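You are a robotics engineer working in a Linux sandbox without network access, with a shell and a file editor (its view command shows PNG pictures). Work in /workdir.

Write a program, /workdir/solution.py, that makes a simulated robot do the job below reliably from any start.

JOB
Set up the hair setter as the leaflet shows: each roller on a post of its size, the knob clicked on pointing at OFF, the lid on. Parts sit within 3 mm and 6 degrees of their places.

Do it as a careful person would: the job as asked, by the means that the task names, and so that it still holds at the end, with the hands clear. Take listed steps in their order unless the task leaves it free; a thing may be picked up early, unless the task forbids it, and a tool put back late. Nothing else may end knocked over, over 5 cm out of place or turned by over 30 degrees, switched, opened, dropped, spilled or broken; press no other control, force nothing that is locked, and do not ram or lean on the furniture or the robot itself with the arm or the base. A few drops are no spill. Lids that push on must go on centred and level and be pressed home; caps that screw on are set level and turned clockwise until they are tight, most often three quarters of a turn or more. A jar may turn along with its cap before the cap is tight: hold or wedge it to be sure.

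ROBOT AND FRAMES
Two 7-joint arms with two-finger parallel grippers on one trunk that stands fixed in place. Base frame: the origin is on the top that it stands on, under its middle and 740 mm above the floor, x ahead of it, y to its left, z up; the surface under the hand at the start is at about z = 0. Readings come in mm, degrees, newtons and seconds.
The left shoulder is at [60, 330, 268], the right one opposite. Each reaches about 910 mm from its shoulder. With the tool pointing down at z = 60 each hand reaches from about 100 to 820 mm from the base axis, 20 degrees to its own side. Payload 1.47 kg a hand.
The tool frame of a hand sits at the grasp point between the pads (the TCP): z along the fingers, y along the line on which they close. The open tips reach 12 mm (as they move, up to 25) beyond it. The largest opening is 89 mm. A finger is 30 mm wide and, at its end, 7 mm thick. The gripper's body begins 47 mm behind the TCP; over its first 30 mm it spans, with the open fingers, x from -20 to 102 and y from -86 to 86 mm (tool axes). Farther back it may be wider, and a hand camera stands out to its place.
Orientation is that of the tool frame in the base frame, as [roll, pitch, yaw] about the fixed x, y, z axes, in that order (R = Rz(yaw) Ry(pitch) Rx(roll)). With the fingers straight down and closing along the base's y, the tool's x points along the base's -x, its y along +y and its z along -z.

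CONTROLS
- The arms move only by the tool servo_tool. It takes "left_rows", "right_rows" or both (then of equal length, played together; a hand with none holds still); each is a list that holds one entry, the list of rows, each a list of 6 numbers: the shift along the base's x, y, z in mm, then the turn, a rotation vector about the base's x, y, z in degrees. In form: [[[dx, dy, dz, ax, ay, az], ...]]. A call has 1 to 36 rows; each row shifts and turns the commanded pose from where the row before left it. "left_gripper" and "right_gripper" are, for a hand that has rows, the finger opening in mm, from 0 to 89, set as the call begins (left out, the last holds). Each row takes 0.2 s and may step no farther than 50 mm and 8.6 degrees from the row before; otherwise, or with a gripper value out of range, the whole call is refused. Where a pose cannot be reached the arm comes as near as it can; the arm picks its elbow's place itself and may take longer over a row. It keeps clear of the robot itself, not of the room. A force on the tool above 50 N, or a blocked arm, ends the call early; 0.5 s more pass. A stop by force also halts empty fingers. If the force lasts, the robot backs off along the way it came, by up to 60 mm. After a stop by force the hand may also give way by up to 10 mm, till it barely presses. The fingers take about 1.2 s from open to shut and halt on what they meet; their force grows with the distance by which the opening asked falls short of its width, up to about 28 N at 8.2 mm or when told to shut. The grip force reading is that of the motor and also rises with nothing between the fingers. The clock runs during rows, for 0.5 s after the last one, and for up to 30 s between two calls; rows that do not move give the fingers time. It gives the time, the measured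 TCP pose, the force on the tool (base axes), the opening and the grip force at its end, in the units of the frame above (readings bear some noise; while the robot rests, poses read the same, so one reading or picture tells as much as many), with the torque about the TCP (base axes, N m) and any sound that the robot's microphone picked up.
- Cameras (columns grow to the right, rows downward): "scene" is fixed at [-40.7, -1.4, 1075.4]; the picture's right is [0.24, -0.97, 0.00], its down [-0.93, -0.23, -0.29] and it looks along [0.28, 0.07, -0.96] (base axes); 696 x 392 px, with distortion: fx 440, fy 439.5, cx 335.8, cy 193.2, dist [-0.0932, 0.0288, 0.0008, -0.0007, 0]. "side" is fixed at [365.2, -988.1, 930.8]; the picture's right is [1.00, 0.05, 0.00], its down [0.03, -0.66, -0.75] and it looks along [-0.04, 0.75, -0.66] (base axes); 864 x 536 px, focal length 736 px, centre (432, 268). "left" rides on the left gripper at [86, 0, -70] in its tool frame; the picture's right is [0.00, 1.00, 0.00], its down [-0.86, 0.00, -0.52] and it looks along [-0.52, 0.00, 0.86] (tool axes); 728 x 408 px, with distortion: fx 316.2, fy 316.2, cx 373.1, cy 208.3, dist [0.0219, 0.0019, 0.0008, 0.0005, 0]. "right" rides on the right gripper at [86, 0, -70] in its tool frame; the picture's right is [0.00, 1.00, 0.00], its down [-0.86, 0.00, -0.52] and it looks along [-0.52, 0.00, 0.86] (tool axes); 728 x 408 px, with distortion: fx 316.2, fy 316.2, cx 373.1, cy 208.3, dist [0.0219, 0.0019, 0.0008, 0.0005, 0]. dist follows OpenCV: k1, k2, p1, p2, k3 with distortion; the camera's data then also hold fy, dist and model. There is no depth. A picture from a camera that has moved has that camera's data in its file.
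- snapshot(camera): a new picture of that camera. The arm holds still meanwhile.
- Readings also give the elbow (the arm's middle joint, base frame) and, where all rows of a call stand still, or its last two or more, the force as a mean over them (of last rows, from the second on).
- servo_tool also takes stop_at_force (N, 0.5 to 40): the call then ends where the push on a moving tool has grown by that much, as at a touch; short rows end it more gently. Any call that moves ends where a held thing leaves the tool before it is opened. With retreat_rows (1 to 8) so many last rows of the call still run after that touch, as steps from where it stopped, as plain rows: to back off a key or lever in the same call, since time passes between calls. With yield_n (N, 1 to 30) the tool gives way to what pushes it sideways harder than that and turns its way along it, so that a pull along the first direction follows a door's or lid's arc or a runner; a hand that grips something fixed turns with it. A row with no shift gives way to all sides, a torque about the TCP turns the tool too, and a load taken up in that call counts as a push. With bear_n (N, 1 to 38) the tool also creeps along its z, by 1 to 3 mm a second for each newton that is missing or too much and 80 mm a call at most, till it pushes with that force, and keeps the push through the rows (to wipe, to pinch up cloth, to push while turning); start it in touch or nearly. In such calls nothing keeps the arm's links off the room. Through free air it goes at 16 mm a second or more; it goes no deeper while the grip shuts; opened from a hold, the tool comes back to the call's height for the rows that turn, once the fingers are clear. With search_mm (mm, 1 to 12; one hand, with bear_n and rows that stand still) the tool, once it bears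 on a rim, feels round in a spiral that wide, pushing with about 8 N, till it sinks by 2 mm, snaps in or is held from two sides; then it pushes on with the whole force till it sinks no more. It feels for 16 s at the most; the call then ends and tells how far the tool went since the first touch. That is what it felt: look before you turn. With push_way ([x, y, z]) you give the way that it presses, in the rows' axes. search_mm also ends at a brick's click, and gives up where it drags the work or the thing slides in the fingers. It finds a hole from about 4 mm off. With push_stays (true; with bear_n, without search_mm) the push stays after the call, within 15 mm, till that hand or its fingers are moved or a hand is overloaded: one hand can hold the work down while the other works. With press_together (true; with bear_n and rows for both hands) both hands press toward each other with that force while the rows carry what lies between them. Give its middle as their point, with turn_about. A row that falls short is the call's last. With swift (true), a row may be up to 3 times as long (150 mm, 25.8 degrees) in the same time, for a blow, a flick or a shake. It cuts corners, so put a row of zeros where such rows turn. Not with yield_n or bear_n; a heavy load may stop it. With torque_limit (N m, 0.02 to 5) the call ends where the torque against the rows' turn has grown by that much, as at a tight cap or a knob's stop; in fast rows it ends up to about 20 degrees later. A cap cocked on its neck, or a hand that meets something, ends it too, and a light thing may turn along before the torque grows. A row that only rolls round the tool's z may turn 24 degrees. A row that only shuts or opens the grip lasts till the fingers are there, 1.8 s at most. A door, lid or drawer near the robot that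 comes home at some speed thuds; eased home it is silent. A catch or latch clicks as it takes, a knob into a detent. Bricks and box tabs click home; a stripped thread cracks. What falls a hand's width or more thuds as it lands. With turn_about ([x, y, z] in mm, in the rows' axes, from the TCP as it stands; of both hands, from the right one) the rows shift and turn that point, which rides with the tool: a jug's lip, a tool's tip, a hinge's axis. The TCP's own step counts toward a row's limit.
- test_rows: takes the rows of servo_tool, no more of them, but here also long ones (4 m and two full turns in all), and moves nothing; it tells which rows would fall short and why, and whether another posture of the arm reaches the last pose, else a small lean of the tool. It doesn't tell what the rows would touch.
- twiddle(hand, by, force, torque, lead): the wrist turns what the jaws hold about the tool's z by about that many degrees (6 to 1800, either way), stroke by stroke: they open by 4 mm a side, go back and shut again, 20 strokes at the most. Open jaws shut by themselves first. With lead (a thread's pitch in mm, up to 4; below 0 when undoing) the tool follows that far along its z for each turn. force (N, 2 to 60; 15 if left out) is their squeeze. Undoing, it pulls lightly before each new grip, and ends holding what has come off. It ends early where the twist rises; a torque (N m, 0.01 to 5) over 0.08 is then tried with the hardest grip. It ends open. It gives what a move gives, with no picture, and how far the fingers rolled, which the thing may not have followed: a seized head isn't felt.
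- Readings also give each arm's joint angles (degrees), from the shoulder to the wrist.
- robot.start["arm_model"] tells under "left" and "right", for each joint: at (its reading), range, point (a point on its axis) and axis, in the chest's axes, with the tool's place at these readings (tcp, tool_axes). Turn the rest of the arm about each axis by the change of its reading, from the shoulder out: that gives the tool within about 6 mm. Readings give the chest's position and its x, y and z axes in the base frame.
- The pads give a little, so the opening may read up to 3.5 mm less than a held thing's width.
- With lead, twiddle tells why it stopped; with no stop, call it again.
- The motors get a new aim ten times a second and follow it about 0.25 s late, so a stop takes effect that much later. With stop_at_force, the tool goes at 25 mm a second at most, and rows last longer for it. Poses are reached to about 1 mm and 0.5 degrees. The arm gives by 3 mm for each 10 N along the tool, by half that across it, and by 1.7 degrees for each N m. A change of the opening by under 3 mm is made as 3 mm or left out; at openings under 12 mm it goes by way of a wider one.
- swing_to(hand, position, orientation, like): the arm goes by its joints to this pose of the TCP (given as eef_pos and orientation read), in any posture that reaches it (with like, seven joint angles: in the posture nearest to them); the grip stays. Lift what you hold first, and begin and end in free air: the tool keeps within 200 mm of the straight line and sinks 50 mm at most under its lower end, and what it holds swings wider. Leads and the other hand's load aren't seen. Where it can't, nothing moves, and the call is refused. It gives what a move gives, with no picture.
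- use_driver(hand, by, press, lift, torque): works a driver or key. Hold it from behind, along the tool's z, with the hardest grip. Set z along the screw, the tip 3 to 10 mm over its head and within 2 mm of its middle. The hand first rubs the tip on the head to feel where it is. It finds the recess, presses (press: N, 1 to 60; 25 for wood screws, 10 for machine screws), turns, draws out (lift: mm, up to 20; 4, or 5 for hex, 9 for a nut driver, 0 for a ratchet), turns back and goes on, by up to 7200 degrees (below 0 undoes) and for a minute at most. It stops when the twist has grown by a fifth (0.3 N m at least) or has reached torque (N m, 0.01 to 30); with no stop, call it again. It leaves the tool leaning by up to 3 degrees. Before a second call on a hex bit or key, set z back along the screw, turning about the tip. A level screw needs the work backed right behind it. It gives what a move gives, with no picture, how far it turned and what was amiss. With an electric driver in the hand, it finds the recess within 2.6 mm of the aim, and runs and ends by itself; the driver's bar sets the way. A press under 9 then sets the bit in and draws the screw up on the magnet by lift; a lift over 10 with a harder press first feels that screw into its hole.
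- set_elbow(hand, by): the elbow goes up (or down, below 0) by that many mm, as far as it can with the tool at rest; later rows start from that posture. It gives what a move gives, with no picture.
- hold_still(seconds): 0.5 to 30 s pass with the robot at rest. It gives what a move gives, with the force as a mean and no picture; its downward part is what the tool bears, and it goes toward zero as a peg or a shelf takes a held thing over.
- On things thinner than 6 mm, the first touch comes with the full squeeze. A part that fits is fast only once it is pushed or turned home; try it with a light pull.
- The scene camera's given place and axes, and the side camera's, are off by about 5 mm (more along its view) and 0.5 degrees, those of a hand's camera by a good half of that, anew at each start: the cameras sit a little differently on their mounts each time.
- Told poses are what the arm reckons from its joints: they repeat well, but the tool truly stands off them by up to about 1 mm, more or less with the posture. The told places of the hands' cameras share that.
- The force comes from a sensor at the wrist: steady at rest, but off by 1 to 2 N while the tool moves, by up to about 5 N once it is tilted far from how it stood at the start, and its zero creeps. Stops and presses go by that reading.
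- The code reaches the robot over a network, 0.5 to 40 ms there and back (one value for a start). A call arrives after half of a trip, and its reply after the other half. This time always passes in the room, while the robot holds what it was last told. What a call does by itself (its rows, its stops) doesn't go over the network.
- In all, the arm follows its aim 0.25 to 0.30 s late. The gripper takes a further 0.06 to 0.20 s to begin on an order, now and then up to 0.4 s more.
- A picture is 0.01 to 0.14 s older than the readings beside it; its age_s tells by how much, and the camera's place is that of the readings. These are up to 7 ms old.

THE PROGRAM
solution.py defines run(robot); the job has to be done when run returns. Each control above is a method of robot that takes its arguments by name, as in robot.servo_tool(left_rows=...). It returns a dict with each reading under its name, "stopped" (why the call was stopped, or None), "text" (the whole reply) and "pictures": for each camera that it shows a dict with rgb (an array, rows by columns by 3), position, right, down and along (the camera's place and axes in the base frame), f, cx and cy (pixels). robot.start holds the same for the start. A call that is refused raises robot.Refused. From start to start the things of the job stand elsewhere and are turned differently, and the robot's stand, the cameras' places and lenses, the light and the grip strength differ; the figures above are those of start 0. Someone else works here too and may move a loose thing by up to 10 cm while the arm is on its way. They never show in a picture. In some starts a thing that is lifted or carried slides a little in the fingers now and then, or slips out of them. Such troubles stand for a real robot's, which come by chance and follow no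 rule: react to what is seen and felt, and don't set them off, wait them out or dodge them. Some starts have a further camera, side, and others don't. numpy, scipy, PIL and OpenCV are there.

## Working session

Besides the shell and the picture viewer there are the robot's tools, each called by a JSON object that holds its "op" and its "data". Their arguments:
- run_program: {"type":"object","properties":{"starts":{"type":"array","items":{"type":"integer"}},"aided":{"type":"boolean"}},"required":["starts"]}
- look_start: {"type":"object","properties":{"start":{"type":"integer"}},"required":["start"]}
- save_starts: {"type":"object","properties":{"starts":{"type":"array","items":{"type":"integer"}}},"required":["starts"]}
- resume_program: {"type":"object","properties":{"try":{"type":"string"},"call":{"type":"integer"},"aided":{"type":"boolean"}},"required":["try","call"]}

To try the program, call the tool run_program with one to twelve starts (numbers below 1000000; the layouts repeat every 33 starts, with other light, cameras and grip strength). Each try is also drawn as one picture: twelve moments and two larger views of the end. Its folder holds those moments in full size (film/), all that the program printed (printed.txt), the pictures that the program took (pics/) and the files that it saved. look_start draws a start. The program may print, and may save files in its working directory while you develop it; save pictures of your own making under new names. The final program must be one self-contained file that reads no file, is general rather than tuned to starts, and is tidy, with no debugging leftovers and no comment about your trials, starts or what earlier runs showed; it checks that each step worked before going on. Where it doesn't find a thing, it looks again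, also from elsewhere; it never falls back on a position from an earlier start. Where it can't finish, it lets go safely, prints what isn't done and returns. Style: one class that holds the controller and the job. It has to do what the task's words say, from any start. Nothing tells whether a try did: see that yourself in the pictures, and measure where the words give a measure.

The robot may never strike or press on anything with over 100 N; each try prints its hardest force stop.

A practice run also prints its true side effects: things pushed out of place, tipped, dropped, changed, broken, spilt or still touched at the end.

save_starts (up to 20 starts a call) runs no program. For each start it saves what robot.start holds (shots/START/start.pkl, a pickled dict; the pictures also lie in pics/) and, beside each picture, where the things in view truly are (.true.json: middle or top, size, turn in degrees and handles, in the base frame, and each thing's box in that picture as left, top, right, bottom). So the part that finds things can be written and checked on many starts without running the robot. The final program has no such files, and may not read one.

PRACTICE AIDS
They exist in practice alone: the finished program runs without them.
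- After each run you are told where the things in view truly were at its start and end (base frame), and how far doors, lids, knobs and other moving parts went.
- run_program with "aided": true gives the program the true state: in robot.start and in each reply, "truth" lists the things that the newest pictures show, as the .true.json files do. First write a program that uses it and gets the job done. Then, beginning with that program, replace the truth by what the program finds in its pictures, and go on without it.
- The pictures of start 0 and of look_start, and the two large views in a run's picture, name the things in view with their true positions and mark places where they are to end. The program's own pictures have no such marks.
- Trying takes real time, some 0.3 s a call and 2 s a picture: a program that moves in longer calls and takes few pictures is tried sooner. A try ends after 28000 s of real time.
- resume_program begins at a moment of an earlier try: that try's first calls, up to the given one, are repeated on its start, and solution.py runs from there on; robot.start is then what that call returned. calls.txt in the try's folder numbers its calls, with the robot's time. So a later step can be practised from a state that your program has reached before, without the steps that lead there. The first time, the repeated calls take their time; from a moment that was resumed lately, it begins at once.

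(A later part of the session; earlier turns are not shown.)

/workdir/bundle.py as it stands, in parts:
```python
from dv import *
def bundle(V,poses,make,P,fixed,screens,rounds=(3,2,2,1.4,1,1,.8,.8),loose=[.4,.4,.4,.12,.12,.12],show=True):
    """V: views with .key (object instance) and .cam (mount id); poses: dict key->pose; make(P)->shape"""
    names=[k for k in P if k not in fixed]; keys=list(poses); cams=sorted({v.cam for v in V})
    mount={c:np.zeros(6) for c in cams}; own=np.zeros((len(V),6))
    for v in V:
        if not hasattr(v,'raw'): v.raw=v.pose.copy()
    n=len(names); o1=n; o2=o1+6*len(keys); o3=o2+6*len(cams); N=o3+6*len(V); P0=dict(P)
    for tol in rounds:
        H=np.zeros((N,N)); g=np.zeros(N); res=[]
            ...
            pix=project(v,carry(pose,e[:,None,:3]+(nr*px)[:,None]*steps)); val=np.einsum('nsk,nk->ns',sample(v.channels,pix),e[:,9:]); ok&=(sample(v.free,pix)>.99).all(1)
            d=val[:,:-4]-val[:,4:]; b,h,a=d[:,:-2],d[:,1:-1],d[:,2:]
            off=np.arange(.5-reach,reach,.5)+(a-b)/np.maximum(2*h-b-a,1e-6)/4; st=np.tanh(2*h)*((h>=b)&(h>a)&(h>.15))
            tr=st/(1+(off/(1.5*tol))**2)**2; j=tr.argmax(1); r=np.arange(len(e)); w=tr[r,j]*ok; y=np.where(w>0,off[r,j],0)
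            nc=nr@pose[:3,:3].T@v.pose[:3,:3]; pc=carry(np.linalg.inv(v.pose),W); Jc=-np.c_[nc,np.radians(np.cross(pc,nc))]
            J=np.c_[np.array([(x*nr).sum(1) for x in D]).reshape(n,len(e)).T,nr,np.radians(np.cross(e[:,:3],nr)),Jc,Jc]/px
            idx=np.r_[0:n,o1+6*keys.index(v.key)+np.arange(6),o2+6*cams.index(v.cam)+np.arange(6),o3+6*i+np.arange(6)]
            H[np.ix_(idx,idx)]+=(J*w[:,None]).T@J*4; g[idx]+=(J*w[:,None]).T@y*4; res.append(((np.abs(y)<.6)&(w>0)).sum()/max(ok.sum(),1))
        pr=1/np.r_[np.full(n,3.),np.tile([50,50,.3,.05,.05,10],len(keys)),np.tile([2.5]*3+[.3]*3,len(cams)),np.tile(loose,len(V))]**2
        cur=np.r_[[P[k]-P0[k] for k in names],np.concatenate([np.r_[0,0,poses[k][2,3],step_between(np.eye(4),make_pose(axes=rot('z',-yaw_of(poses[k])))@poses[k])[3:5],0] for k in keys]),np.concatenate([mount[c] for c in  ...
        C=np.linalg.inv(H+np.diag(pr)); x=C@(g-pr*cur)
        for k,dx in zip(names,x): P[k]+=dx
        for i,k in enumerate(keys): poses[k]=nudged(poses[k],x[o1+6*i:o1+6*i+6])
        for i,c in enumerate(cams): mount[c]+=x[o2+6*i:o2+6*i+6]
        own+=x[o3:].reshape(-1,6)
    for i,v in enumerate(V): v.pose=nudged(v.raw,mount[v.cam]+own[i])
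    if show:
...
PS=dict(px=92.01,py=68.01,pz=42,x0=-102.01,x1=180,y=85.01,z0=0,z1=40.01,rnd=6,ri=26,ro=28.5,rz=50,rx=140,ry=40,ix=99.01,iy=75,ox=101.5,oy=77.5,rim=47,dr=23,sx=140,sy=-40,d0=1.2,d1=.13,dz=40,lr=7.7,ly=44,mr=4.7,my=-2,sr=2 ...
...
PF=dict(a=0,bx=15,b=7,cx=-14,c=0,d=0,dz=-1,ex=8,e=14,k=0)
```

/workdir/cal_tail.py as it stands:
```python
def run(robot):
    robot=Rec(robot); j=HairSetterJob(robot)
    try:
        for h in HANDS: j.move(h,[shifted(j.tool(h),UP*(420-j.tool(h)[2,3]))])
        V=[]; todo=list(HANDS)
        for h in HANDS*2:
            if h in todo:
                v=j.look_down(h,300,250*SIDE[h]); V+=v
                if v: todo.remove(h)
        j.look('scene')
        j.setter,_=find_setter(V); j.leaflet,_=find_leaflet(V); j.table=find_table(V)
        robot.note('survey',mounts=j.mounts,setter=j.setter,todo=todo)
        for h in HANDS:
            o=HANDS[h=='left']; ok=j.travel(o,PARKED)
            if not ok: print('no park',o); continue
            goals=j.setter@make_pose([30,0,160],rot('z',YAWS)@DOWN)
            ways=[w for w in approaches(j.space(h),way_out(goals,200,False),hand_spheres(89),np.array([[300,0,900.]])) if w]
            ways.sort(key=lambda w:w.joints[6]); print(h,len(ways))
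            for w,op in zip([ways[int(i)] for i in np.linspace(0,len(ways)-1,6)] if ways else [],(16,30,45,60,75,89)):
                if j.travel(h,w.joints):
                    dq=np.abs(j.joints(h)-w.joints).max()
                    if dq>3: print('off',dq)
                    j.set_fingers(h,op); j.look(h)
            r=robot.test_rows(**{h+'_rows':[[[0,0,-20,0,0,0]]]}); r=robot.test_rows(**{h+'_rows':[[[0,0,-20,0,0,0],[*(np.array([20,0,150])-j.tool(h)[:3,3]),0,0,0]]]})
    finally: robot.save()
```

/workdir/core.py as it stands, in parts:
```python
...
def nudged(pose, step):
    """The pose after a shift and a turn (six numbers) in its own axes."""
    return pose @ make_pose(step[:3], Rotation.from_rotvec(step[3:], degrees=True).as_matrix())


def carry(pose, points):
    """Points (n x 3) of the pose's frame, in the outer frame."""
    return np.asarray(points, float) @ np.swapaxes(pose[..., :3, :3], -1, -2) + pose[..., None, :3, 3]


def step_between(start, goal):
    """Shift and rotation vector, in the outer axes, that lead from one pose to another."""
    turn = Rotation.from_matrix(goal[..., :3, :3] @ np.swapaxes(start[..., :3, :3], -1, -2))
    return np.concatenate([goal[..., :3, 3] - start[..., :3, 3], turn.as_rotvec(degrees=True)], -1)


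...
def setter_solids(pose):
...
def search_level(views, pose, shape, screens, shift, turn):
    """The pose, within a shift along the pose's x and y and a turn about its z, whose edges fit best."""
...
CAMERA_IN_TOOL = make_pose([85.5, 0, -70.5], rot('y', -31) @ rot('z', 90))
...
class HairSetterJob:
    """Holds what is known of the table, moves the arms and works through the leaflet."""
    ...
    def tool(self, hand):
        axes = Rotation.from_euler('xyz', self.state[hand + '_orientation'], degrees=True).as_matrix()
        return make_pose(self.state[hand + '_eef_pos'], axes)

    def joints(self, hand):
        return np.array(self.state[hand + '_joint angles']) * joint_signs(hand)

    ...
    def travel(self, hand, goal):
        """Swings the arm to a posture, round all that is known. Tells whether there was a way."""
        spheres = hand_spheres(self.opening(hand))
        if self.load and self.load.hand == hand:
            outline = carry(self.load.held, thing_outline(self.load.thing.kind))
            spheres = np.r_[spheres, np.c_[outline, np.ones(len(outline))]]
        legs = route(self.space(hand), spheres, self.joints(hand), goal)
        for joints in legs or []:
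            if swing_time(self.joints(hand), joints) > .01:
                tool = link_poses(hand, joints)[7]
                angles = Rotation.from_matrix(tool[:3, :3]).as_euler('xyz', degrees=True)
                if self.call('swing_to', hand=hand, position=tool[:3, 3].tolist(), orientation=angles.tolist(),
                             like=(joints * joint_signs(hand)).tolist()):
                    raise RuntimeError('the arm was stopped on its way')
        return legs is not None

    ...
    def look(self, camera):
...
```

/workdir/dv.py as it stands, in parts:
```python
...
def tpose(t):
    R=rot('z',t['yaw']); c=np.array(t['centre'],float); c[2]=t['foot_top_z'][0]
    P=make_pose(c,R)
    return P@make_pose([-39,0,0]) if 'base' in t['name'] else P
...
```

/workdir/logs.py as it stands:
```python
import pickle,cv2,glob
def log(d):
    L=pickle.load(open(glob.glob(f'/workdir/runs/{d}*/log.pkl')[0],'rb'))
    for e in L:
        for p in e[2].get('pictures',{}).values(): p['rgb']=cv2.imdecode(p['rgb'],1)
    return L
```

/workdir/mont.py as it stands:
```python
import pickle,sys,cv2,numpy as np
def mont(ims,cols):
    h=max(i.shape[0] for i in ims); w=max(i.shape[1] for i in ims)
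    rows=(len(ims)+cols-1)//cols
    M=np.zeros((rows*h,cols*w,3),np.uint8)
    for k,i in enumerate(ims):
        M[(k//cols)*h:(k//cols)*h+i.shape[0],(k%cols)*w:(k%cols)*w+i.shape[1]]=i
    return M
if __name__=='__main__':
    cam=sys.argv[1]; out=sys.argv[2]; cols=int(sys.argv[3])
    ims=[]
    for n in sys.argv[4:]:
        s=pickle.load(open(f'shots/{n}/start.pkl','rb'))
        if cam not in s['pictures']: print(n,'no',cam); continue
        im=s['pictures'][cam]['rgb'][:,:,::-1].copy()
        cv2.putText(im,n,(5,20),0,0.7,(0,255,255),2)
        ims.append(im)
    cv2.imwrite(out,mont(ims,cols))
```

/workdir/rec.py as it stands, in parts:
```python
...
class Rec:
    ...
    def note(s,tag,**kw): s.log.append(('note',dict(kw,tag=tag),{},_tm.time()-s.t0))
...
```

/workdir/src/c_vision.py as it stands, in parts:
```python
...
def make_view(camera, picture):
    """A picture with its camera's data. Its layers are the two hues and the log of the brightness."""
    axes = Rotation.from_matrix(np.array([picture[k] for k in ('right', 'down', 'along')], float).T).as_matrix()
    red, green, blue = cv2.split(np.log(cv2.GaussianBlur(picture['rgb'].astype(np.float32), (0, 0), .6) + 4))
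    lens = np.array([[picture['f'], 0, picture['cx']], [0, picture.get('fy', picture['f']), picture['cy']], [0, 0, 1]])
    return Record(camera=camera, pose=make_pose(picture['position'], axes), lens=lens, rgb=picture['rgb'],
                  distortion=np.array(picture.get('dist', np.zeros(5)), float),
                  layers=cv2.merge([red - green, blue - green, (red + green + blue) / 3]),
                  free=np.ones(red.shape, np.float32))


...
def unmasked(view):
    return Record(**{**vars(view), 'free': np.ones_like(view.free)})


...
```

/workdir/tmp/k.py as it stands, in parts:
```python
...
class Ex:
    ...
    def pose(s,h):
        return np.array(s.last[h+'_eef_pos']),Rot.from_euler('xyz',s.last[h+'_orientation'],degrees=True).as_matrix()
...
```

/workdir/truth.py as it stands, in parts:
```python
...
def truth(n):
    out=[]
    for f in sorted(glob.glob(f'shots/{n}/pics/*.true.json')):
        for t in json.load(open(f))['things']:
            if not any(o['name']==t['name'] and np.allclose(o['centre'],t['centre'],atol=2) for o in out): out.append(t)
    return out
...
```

```bash
cd /workdir && export OMP_NUM_THREADS=1 OPENBLAS_NUM_THREADS=1; python fake.py $(seq 1 16) > tmp/o1 2>&1 & python fake.py $(seq 17 32) > tmp/o2 2>&1; wait; cat tmp/o1 tmp/o2
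```

```text
1 15 cpu 7 swings 49 86s medium[ 77. 238.] l t-30 c15+5; knob[ 276. -406.] l t15 c30+29
2 15 cpu 7 swings 40 73s NONE lid [ 437. -472.]
3 15 cpu 7 swings 47 82s 
4 15 cpu 5 swings 45 84s medium[113. 258.] l t-30 c28+5
5 15 cpu 6 swings 36 71s knob[106.  23.] r t-15 c49+9
6 15 cpu 13 swings 47 85s small[79. 14.] r t30 c47+7
7 15 cpu 11 swings 36 63s knob[ 240. -429.] r t30 c18+7
8 15 cpu 9 swings 42 72s 
9 15 cpu 9 swings 42 92s knob[ 47. 125.] l t30 c30+13
10 15 cpu 7 swings 41 79s 
11 15 cpu 10 swings 45 79s 
12 15 cpu 9 swings 48 85s large[ 96. 239.] l t-30 c14+4
13 15 cpu 8 swings 39 70s knob[ 175. -427.] l t30 c13+8
14 15 cpu 8 swings 41 67s 
15 15 cpu 10 swings 49 91s knob[ 104. -209.] r t30 c31+33
16 15 cpu 10 swings 43 88s 
17 15 cpu 7 swings 40 70s 
18 15 cpu 6 swings 43 72s 
19 15 cpu 8 swings 39 82s 
20 15 cpu 7 swings 47 75s large[130. 403.] l t-30 c9+4
21 15 cpu 8 swings 39 74s knob[133.  32.] r t0 c47+9
22 15 cpu 11 swings 36 68s small[87. -8.] r t-30 c57+7
23 15 cpu 8 swings 42 79s 
24 15 cpu 9 swings 47 77s 
25 15 cpu 8 swings 39 84s knob[ 179. -281.] l t-15 c22+35
26 15 cpu 7 swings 45 77s 
27 15 cpu 8 swings 47 84s 
28 15 cpu 8 swings 36 66s 
29 15 cpu 9 swings 41 83s holder[  72. -221.] r t-30 c15+0
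30 15 cpu 7 swings 47 79s 
31 15 cpu 9 swings 43 88s 
32 15 cpu 11 swings 48 92s 
```

{"op": "run_program", "data": {"starts": [0,41,46,48], "aided": true}}

```text
start 0: the program ran to its end; ended at 75 s after 57 calls; force stops 0; side effects: none; picture: runs/008_start0/film.png
truly, at the start (base frame, mm): hair setter base middle [342.0, -48.0, 46.0], turned -91.0 degrees; large roller middle [388.0, 216.0, 31.0], turned 47.0 degrees; large roller middle [453.0, 350.0, 31.0], turned -33.0 degrees; large roller middle [281.0, 250.0, 31.0], turned -7.0 degrees; large roller middle [208.0, 449.0, 31.0], turned 123.0 degrees; medium roller middle [119.0, 169.0, 31.0], turned 69.0 degrees; medium roller middle [310.0, 155.0, 31.0], turned 32.0 degrees; medium roller middle [185.0, 327.0, 31.0], turned 110.0 degrees; medium roller middle [170.0, 379.0, 31.0], turned -55.0 degrees; small roller middle [163.0, 127.0, 31.0], turned -88.0 degrees; small roller middle [534.0, 290.0, 31.0], turned -38.0 degrees; small roller middle [347.0, 295.0, 31.0], turned 24.0 degrees; small roller middle [466.0, 209.0, 31.0], turned -124.0 degrees; clip holder middle [176.0, 19.0, 21.0], turned -65.0 degrees; setter lid middle [332.0, -309.0, 48.0], turned -179.0 degrees; heat knob middle [90.0, -172.0, 9.0], turned -39.0 degrees
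truly, at the end (base frame, mm): hair setter base middle [342.0, -48.0, 46.0], turned -91.0 degrees; large roller middle [388.0, 216.0, 31.0], turned 47.0 degrees; large roller middle [453.0, 350.0, 31.0], turned -33.0 degrees; large roller middle [281.0, 250.0, 31.0], turned -7.0 degrees; large roller middle [208.0, 449.0, 31.0], turned 123.0 degrees; medium roller middle [119.0, 169.0, 31.0], turned 69.0 degrees; medium roller middle [310.0, 155.0, 31.0], turned 32.0 degrees; medium roller middle [185.0, 327.0, 31.0], turned 110.0 degrees; medium roller middle [170.0, 379.0, 31.0], turned -55.0 degrees; small roller middle [163.0, 127.0, 31.0], turned -88.0 degrees; small roller middle [534.0, 290.0, 31.0], turned -38.0 degrees; small roller middle [347.0, 295.0, 31.0], turned 24.0 degrees; small roller middle [466.0, 209.0, 31.0], turned -124.0 degrees; clip holder middle [176.0, 19.0, 21.0], turned -65.0 degrees; setter lid middle [332.0, -309.0, 48.0], turned -179.0 degrees; heat knob middle [90.0, -172.0, 9.0], turned -39.0 degrees
left 24
off 9.75750579964014
off 10.416052230984782
off 11.357505799639558
off 12.116052230984636
off 12.916052230984718
off 13.557505799639433
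right 24

start 41: the program ran to its end; ended at 74 s after 56 calls; force stops 0; side effects: none; picture: runs/008_start41/film.png
truly, at the start (base frame, mm): hair setter base middle [301.0, -109.0, 46.0], turned 5.0 degrees; large roller middle [430.0, 101.0, 31.0], turned -2.0 degrees; large roller middle [346.0, 275.0, 31.0], turned 75.0 degrees; large roller middle [223.0, 97.0, 31.0], turned -74.0 degrees; large roller middle [209.0, 371.0, 31.0], turned 165.0 degrees; medium roller middle [62.0, 175.0, 31.0], turned -68.0 degrees; medium roller middle [282.0, 38.0, 31.0], turned -82.0 degrees; medium roller middle [203.0, 143.0, 31.0], turned 7.0 degrees; medium roller middle [212.0, 265.0, 31.0], turned -58.0 degrees; small roller middle [191.0, 37.0, 31.0], turned 10.0 degrees; small roller middle [544.0, 168.0, 31.0], turned 125.0 degrees; small roller middle [263.0, 163.0, 31.0], turned 139.0 degrees; small roller middle [367.0, 46.0, 31.0], turned -102.0 degrees; clip holder middle [182.0, -472.0, 21.0], turned -178.0 degrees; setter lid middle [384.0, -440.0, 48.0], turned 90.0 degrees; heat knob middle [261.0, -246.0, 9.0], turned 70.0 degrees
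truly, at the end (base frame, mm): hair setter base middle [301.0, -109.0, 46.0], turned 5.0 degrees; large roller middle [430.0, 101.0, 31.0], turned -2.0 degrees; large roller middle [346.0, 275.0, 31.0], turned 75.0 degrees; large roller middle [223.0, 97.0, 31.0], turned -74.0 degrees; large roller middle [209.0, 371.0, 31.0], turned 165.0 degrees; medium roller middle [62.0, 175.0, 31.0], turned -68.0 degrees; medium roller middle [282.0, 38.0, 31.0], turned -82.0 degrees; medium roller middle [203.0, 143.0, 31.0], turned 7.0 degrees; medium roller middle [212.0, 265.0, 31.0], turned -58.0 degrees; small roller middle [191.0, 37.0, 31.0], turned 10.0 degrees; small roller middle [544.0, 168.0, 31.0], turned 125.0 degrees; small roller middle [263.0, 163.0, 31.0], turned 139.0 degrees; small roller middle [367.0, 46.0, 31.0], turned -102.0 degrees; clip holder middle [182.0, -472.0, 21.0], turned -178.0 degrees; setter lid middle [384.0, -440.0, 48.0], turned 90.0 degrees; heat knob middle [261.0, -246.0, 9.0], turned 70.0 degrees
left 24
off 5.4223910551182115
off 4.823175955247822
off 5.423175955248044
right 24
off 3.0614990800987414
off 3.361499080098646

start 46: the program ran to its end; ended at 74 s after 56 calls; force stops 0; side effects: none; picture: runs/008_start46/film.png
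truly, at the start (base frame, mm): hair setter base middle [355.0, -101.0, 46.0], turned 84.0 degrees; large roller middle [524.0, 184.0, 31.0], turned 14.0 degrees; large roller middle [397.0, 304.0, 31.0], turned 74.0 degrees; large roller middle [131.0, 156.0, 31.0], turned -111.0 degrees; large roller middle [160.0, 232.0, 31.0], turned 148.0 degrees; medium roller middle [224.0, 212.0, 31.0], turned 128.0 degrees; medium roller middle [206.0, 82.0, 31.0], turned -54.0 degrees; medium roller middle [320.0, 232.0, 31.0], turned -81.0 degrees; medium roller middle [317.0, 298.0, 31.0], turned -75.0 degrees; small roller middle [379.0, 115.0, 31.0], turned -88.0 degrees; small roller middle [490.0, 256.0, 31.0], turned -73.0 degrees; small roller middle [286.0, 177.0, 31.0], turned -122.0 degrees; small roller middle [429.0, 86.0, 31.0], turned 97.0 degrees; clip holder middle [180.0, -89.0, 21.0], turned 149.0 degrees; setter lid middle [364.0, -474.0, 48.0], turned 83.0 degrees; heat knob middle [175.0, -427.0, 9.0], turned 115.0 degrees
truly, at the end (base frame, mm): hair setter base middle [355.0, -101.0, 46.0], turned 84.0 degrees; large roller middle [524.0, 184.0, 31.0], turned 14.0 degrees; large roller middle [397.0, 304.0, 31.0], turned 74.0 degrees; large roller middle [131.0, 156.0, 31.0], turned -111.0 degrees; large roller middle [160.0, 232.0, 31.0], turned 148.0 degrees; medium roller middle [224.0, 212.0, 31.0], turned 128.0 degrees; medium roller middle [206.0, 82.0, 31.0], turned -54.0 degrees; medium roller middle [320.0, 232.0, 31.0], turned -81.0 degrees; medium roller middle [317.0, 298.0, 31.0], turned -75.0 degrees; small roller middle [379.0, 115.0, 31.0], turned -88.0 degrees; small roller middle [490.0, 256.0, 31.0], turned -73.0 degrees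; small roller middle [286.0, 177.0, 31.0], turned -122.0 degrees; small roller middle [429.0, 86.0, 31.0], turned 97.0 degrees; clip holder middle [180.0, -89.0, 21.0], turned 149.0 degrees; setter lid middle [364.0, -474.0, 48.0], turned 83.0 degrees; heat knob middle [175.0, -427.0, 9.0], turned 115.0 degrees
left 24
off 3.6156105713073288
off 3.6666600551975472
off 4.266660055197505
off 5.5666600551974765
right 24

start 48: the program ran to its end; ended at 74 s after 57 calls; force stops 0; side effects: none; picture: runs/008_start48/film.png
truly, at the start (base frame, mm): hair setter base middle [245.0, 2.0, 46.0], turned 79.0 degrees; large roller middle [438.0, 207.0, 31.0], turned -17.0 degrees; large roller middle [263.0, 474.0, 31.0], turned 66.0 degrees; large roller middle [232.0, 245.0, 31.0], turned 52.0 degrees; large roller middle [276.0, 318.0, 31.0], turned -47.0 degrees; medium roller middle [185.0, 321.0, 31.0], turned 27.0 degrees; medium roller middle [338.0, 199.0, 31.0], turned 50.0 degrees; medium roller middle [384.0, 273.0, 31.0], turned -123.0 degrees; medium roller middle [224.0, 377.0, 31.0], turned -45.0 degrees; small roller middle [290.0, 183.0, 31.0], turned 94.0 degrees; small roller middle [433.0, 273.0, 31.0], turned -128.0 degrees; small roller middle [287.0, 255.0, 31.0], turned -172.0 degrees; small roller middle [390.0, 125.0, 31.0], turned -84.0 degrees; clip holder middle [447.0, -60.0, 21.0], turned 132.0 degrees; setter lid middle [340.0, -357.0, 48.0], turned 121.0 degrees; heat knob middle [104.0, -209.0, 9.0], turned -17.0 degrees
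truly, at the end (base frame, mm): hair setter base middle [245.0, 2.0, 46.0], turned 79.0 degrees; large roller middle [438.0, 207.0, 31.0], turned -17.0 degrees; large roller middle [263.0, 474.0, 31.0], turned 66.0 degrees; large roller middle [232.0, 245.0, 31.0], turned 52.0 degrees; large roller middle [276.0, 318.0, 31.0], turned -47.0 degrees; medium roller middle [185.0, 321.0, 31.0], turned 27.0 degrees; medium roller middle [338.0, 199.0, 31.0], turned 50.0 degrees; medium roller middle [384.0, 273.0, 31.0], turned -123.0 degrees; medium roller middle [224.0, 377.0, 31.0], turned -45.0 degrees; small roller middle [290.0, 183.0, 31.0], turned 94.0 degrees; small roller middle [433.0, 273.0, 31.0], turned -128.0 degrees; small roller middle [287.0, 255.0, 31.0], turned -172.0 degrees; small roller middle [390.0, 125.0, 31.0], turned -84.0 degrees; clip holder middle [447.0, -60.0, 21.0], turned 132.0 degrees; setter lid middle [340.0, -357.0, 48.0], turned 121.0 degrees; heat knob middle [104.0, -209.0, 9.0], turned -17.0 degrees
left 24
off 3.3631602816991517
right 24
```

```bash
cd /workdir && cat >> dv.py <<'E'
from logs import log
class Replay:
    """rebuilds the views of a logged run"""
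    def __init__(s,L): s.start=L[0][2]
    def snapshot(s,camera): return s.pic
def replay(d):
    L=log(d); r=Replay(L); j=HairSetterJob(r); out=[]; tr=L[0][2].get('truth')
    for i,(n,a,v,_) in enumerate(L):
        tr=v.get('truth',tr)
        if n=='snapshot': r.pic=v; w=j.look(a['camera']); w.i=i; w.truth=tr; w.state=j.state; out.append(w)
        elif 'left_eef_pos' in v: j.state=v
    return L,out,j
E
cat > tmp/v.py <<'E'
import sys; sys.path.insert(0,'.')
from bundle import *; from truth import *
L=log('008_start0')
for n,a,v,_ in L[:32]:
    if n=='swing_to': print(a['hand'],np.round(a['like']),np.round(np.array(v[a['hand']+'_joint angles'])-a['like']),np.array(v[a['hand']+'_eef_pos'])-a['position'])
for n,a,v,_ in L:
    if n=='test_rows': print({k:x for k,x in v.items() if k!='truth'})
V=[];poses={};S={}
for n in (0,41,46,48):
    L,W,j=replay(f'008_start{n}'); note=[e[1] for e in L if e[0]=='note'][0]
    for v in W[5:]:
        v.key=n; v.cam=(n,v.camera); v.pose=v.pose@note['mounts'][v.camera]; V.append(v)
    poses[n]=search_level(W[5:7],note['setter'],setter_shape,[],10,2); print(n,step_between(tpose([t for t in truth(n%33) if 'base' in t['name']][0]),poses[n]),[step_between(np.eye(4),m) for m in note['mounts'].values()])
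PS.update(px=91.9,py=67.9,x0=-103.5,x1=178.4,y=85.96,z0=3.1,z1=42,rnd=7.9,ri=25.7,ro=29,rz=51,rx=139,ix=99.7,iy=75.8,ox=102.1,oy=78.3,rim=49,sx=139,d0=.85,dz=42.3,lr=7.4,ly=44.4,mr=5,my=-3,sr=2.7,smy=-45)
sc=lambda v,p:setter_solids(p)[1:]
bundle(V,poses,make_setter,PS,['pz'],sc,rounds=(3,2,1.4,1,.8,.8))
pickle.dump(({v.cam:None for v in V},poses),open('tmp/cal.pkl','wb'))
E
python tmp/v.py
```

```text
left [  21.    2.  -12.   65.    9.  143. -165.] [ 6. -0. -7.  0.  0. -0.  0.] [-0.28 -0.7  -0.03]
right [  21.    2.  -12.   65.    9.  143. -165.] [-7. -0.  8.  0. -0. -0.  0.] [ 0.32 -0.4  -0.63]
right [  0. -40.   0.  65.   0. 100.   0.] [-0.  0. -0.  0.  0.  0. -0.] [0.11 0.   0.27]
left [ 57.  -0.  -4. 117.  -0.  63. 158.] [-10.   0.  10.  -0.   0.   0.   0.] [-0.4 -0.7  0. ]
left [ 57.  -0.  -4. 117.  -0.  63. 113.] [-10.  -0.  10.  -0.   0.  -0.  -0.] [-0.1 -0.2 -0.2]
left [ 57.  -0.  -4. 117.  -0.  63.  38.] [-11.   0.  11.   0.   0.  -0.  -0.] [-0.1 -0.4 -0.5]
left [ 57.  -0.  -4. 117.  -0.  63. -22.] [-12.   0.  12.   0.   0.  -0.  -0.] [-0.2 -0.2 -0.5]
left [ 57.  -0.  -4. 117.  -0.  63. -97.] [-13.  -0.  13.   0.   0.  -0.  -0.] [-0.5 -0.3 -0.2]
left [  57.   -0.   -4.  117.   -0.   63. -157.] [-14.  -0.  14.   0.   0.  -0.  -0.] [-0.3 -0.2 -0.4]
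{'stopped': None, 'text': 'every row is in reach', 'every row is in reach': '', 'pictures': {}}
{'stopped': None, 'text': "left hand would fall short: row 2 (row 2: the arm would meet the robot's body; short by 13.0 mm and 0.0 degrees; no clear posture reaches the last pose from here; it does with the tool turned by [-8.0, 29.0, 0.0] degrees about the base axes)", 'left hand would fall short': "row 2 (row 2: the arm would meet the robot's body; short by 13.0 mm and 0.0 degrees; no clear posture reaches the last pose from here; it does with the tool turned by [-8.0, 29.0, 0.0] degrees about the base axes)", 'pictures': {}}
{'stopped': None, 'text': 'every row is in reach', 'every row is in reach': '', 'pictures': {}}
{'stopped': None, 'text': "right hand would fall short: row 2 (row 2: the arm would meet the robot's body; short by 57.0 mm and 0.0 degrees; no clear posture reaches the last pose from here)", 'right hand would fall short': "row 2 (row 2: the arm would meet the robot's body; short by 57.0 mm and 0.0 degrees; no clear posture reaches the last pose from here)", 'pictures': {}}
0 [-1.68 -3.99  0.    0.    0.    0.5 ] [array([ 4.22,  2.57,  4.68, -0.15,  0.11,  0.14]), array([-1.87, -3.41,  0.17, -0.13, -0.06, -0.34])]
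41 [ 1.75 -0.66  0.    0.    0.   -0.5 ] [array([ 1.69, -3.69, -4.92, -0.19, -0.02,  0.23]), array([ 3.22, -5.67,  3.91, -0.01,  0.17,  0.08])]
46 [0.38 2.67 0.   0.   0.   0.  ] [array([-0.7 , -2.85, -3.04, -0.28,  0.43, -0.36]), array([-4.82, -1.96, -2.14, -0.06,  0.16,  0.04])]
48 [0.78 3.57 0.   0.   0.   0.  ] [array([-1.39,  1.27, -5.68, -0.04,  0.06,  0.11]), array([ 0.66, -2.14, -0.11, -0.25, -0.21, -0.16])]
px=91.60(0.28) py=67.66(0.20) x0=-100.30(0.31) x1=177.82(0.54) y=85.74(0.26) z0=8.18(1.89) z1=45.27(0.32) rnd=12.17(0.45) ri=25.73(0.08) ro=28.92(0.09) rz=51.02(0.07) rx=138.53(0.42) ry=39.84(0.12) ix=99.29(0.30) iy=75.45(0.23) ox=101.68(0.31) oy=77.89(0.24) rim=49.15(0.04) dr=22.98(0.07) sx=138.57(0.42) sy=-39.85(0.12) d0=1.12(0.02) d1=0.09(0.01) dz=42.45(0.06) lr=7.23(0.04) ly=43.89(0.14) mr=4.94(0.03) my=-2.97(0.03) sr=2.68(0.03) smy=-44.78(0.14) top=91.54(0.17) cx=-0.00(0.02) pitch=45.90(0.14)
share [0.8  0.9  0.97] own rms [0.23 0.18 0.21 0.05 0.05 0.03]
(0, 'left') [ 0.24  0.86 -0.47  0.18  0.07  0.01] [0.36 0.31 0.83 0.05 0.12 0.18]
(0, 'right') [ 0.11 -0.12 -0.12 -0.23 -0.03  0.01] [0.38 0.3  0.84 0.05 0.12 0.18]
(41, 'left') [-0.03  0.56 -0.19  0.22  0.13  0.06] [0.39 0.3  0.85 0.05 0.12 0.18]
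(41, 'right') [-0.44  0.64 -0.03  0.28  0.18  0.13] [0.38 0.29 0.83 0.05 0.12 0.18]
(46, 'left') [ 0.92  1.07 -0.37  0.32 -0.37  0.02] [0.39 0.3  0.85 0.05 0.12 0.18]
(46, 'right') [-0.4   0.52 -0.24  0.18  0.18 -0.15] [0.38 0.3  0.85 0.05 0.12 0.18]
(48, 'left') [-0.08  0.62  0.3   0.02 -0.01 -0.09] [0.38 0.31 0.85 0.05 0.12 0.18]
(48, 'right') [-0.03  0.28  0.26  0.11  0.11  0.14] [0.38 0.3  0.84 0.05 0.12 0.18]
```

```bash
cd /workdir && python - <<'E'
s=open('bundle.py').read()
s=s.replace("show=True):","show=True,pp=[50,50,.3,.05,.05,10],mp=[2.5]*3+[.3]*3):").replace("np.tile([50,50,.3,.05,.05,10],len(keys)),np.tile([2.5]*3+[.3]*3,len(cams))","np.tile(pp,len(keys)),np.tile(mp,len(cams))")
s+='''PS.update(px=91.9,py=67.9,x0=-103.5,x1=178.4,y=85.96,z0=3.1,z1=42,rnd=7.9,ri=25.7,ro=29,rz=51,rx=139,ix=99.7,iy=75.8,ox=102.1,oy=78.3,rim=49,sx=139,d0=.85,dz=42.3,lr=7.4,ly=44.4,mr=5,my=-3,sr=2.7,smy=-45)
'''
open('bundle.py','w').write(s)
E
cat > tmp/v.py <<'E'
import sys; sys.path.insert(0,'.')
from bundle import *; from truth import *
V=[];poses={};A=[]
for n in (0,41,46,48):
    L,W,j=replay(f'008_start{n}'); note=[e[1] for e in L if e[0]=='note'][0]
    for k,v in enumerate(W):
        if v.camera=='scene': continue
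        v.key=n; v.cam=(n,v.camera); v.told=v.pose; v.pose=v.pose@note['mounts'][v.camera]; v.raw=v.pose; A.append(v); v.colours=v.layers=None
        if k>4: V.append(v)
    poses[n]=search_level(W[5:7],note['setter'],setter_shape,[],10,2)
sc=lambda v,p:setter_solids(p)[1:]
m,own=bundle(V,poses,make_setter,PS,'pz pitch rx sx x0 z0 z1 rnd'.split(),sc,rounds=(3,2,1.4,1,.8,.8))
def err(M): return (carry(CAMERA_IN_TOOL@M@np.linalg.inv(CAMERA_IN_TOOL),[[0,0,20],[0,0,80]])-[[0,0,20],[0,0,80]]).ravel()
for c in m: print(c,err(nudged(np.eye(4),m[c])))
F=[]
for v in A:
    w=unmasked(v); w.raw=np.linalg.inv(v.tool)@nudged(v.raw,m[v.cam]); w.key=0; F.append(w)
m2,_=bundle(F,{0:np.eye(4)},make_fingers,PF,[],lambda v,p:[],rounds=(2,1.4,1,.8,.8),loose=[.07]*3+[.03]*3,pp=[1e-3]*6,mp=[.2,.2,.4,.03,.03,.1])
for c in m2: print(c,err(nudged(np.eye(4),m2[c])))
pickle.dump({v.cam:np.linalg.inv(v.told)@nudged(v.raw,m[v.cam]) for v in A},open('tmp/mounts.pkl','wb'))
E
python tmp/v.py
```

```text
px=91.90(0.02) py=67.88(0.01) x1=178.46(0.04) y=85.95(0.02) ri=25.81(0.02) ro=29.02(0.02) rz=50.95(0.05) ry=39.96(0.02) ix=99.60(0.02) iy=75.70(0.02) ox=102.01(0.02) oy=78.14(0.02) rim=49.19(0.04) dr=23.05(0.02) sy=-39.98(0.02) d0=1.12(0.02) d1=0.10(0.01) dz=42.39(0.05) lr=7.20(0.03) ly=43.99(0.03) mr=4.91(0.03) my=-2.98(0.03) sr=2.64(0.03) smy=-44.88(0.03) top=91.93(0.07) cx=0.05(0.02)
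share [0.8  0.9  0.99] own rms [0.23 0.18 0.21 0.05 0.05 0.03]
(0, 'left') [ 0.24  1.17 -1.31  0.2   0.07  0.01] [0.36 0.25 0.31 0.05 0.12 0.18]
(0, 'right') [ 0.1   0.15 -0.97 -0.22 -0.03  0.01] [0.38 0.25 0.3  0.05 0.12 0.18]
(41, 'left') [-0.06  0.92 -1.01  0.26  0.13  0.06] [0.39 0.25 0.31 0.05 0.12 0.18]
(41, 'right') [-0.51  0.96 -0.83  0.31  0.19  0.14] [0.38 0.25 0.31 0.05 0.12 0.18]
(46, 'left') [ 0.92  1.4  -1.2   0.34 -0.37  0.02] [0.39 0.25 0.31 0.05 0.12 0.18]
(46, 'right') [-0.37  0.79 -1.08  0.2   0.18 -0.15] [0.38 0.25 0.31 0.05 0.12 0.18]
(48, 'left') [-0.07  0.9  -0.56  0.03 -0.02 -0.09] [0.38 0.25 0.31 0.05 0.12 0.18]
(48, 'right') [-0.04  0.61 -0.56  0.14  0.11  0.14] [0.38 0.25 0.3  0.05 0.12 0.18]
(0, 'left') [-0.01  0.39 -1.42  0.2   0.46 -1.42]
(0, 'right') [ 0.02  0.04 -1.24 -0.21  0.02 -1.24]
(41, 'left') [ 0.13  0.18 -0.95  0.41  0.34 -0.95]
(41, 'right') [ 0.09 -0.17 -0.75  0.42  0.08 -0.75]
(46, 'left') [-0.04  0.13 -1.24  0.32 -0.18 -1.25]
(46, 'right') [ 0.19  0.08 -1.04  0.39  0.15 -1.04]
(48, 'left') [-0.44 -0.06 -0.89 -0.4  -0.12 -0.89]
(48, 'right') [-0.02  0.13 -0.59  0.13  0.31 -0.59]
a=-1.07(0.12) bx=16.03(0.10) b=6.94(0.02) cx=-14.57(0.10) c=0.07(0.01) d=0.11(0.01) dz=-0.90(0.13) ex=8.00(0.10) e=13.93(0.02) k=-0.20(0.06)
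share [0.81 0.97 1.  ] own rms [0.08 0.07 0.09 0.02 0.03 0.01]
(0, 'left') [-0.17 -0.32  0.41  0.02  0.01  0.04] [0.06 0.09 0.15 0.03 0.03 0.02]
(0, 'right') [-0.11 -0.05  0.25  0.01 -0.01 -0.  ] [0.07 0.09 0.14 0.03 0.03 0.02]
(41, 'left') [-0.29  0.03  0.12  0.01  0.03 -0.12] [0.07 0.09 0.14 0.03 0.03 0.02]
(41, 'right') [-0.18  0.19 -0.55 -0.01  0.02 -0.19] [0.07 0.09 0.14 0.03 0.03 0.02]
(46, 'left') [-0.08 -0.17  0.18  0.01  0.01  0.12] [0.07 0.09 0.15 0.03 0.03 0.02]
(46, 'right') [-0.    0.08 -0.05  0.01 -0.01  0.1 ] [0.07 0.09 0.15 0.03 0.03 0.02]
(48, 'left') [-0.03 -0.02 -0.15  0.    0.01  0.01] [0.07 0.09 0.15 0.03 0.03 0.02]
(48, 'right') [-0.08  0.18 -0.43 -0.    0.   -0.14] [0.07 0.09 0.15 0.03 0.03 0.02]
(0, 'left') [ 0.1  -0.16  0.54  0.12 -0.13  0.54]
(0, 'right') [-0.07 -0.13  0.26 -0.06 -0.13  0.26]
(41, 'left') [-0.07 -0.17  0.1  -0.07 -0.21  0.1 ]
(41, 'right') [ 0.11 -0.05 -0.57  0.11 -0.13 -0.57]
(46, 'left') [ 0.07 -0.11  0.26  0.09 -0.04  0.26]
(46, 'right') [-0.03 -0.07 -0.07 -0.02 -0.03 -0.07]
(48, 'left') [ 0.1  -0.01 -0.12  0.1   0.01 -0.12]
(48, 'right') [ 0.06 -0.01 -0.47  0.05 -0.09 -0.47]
```

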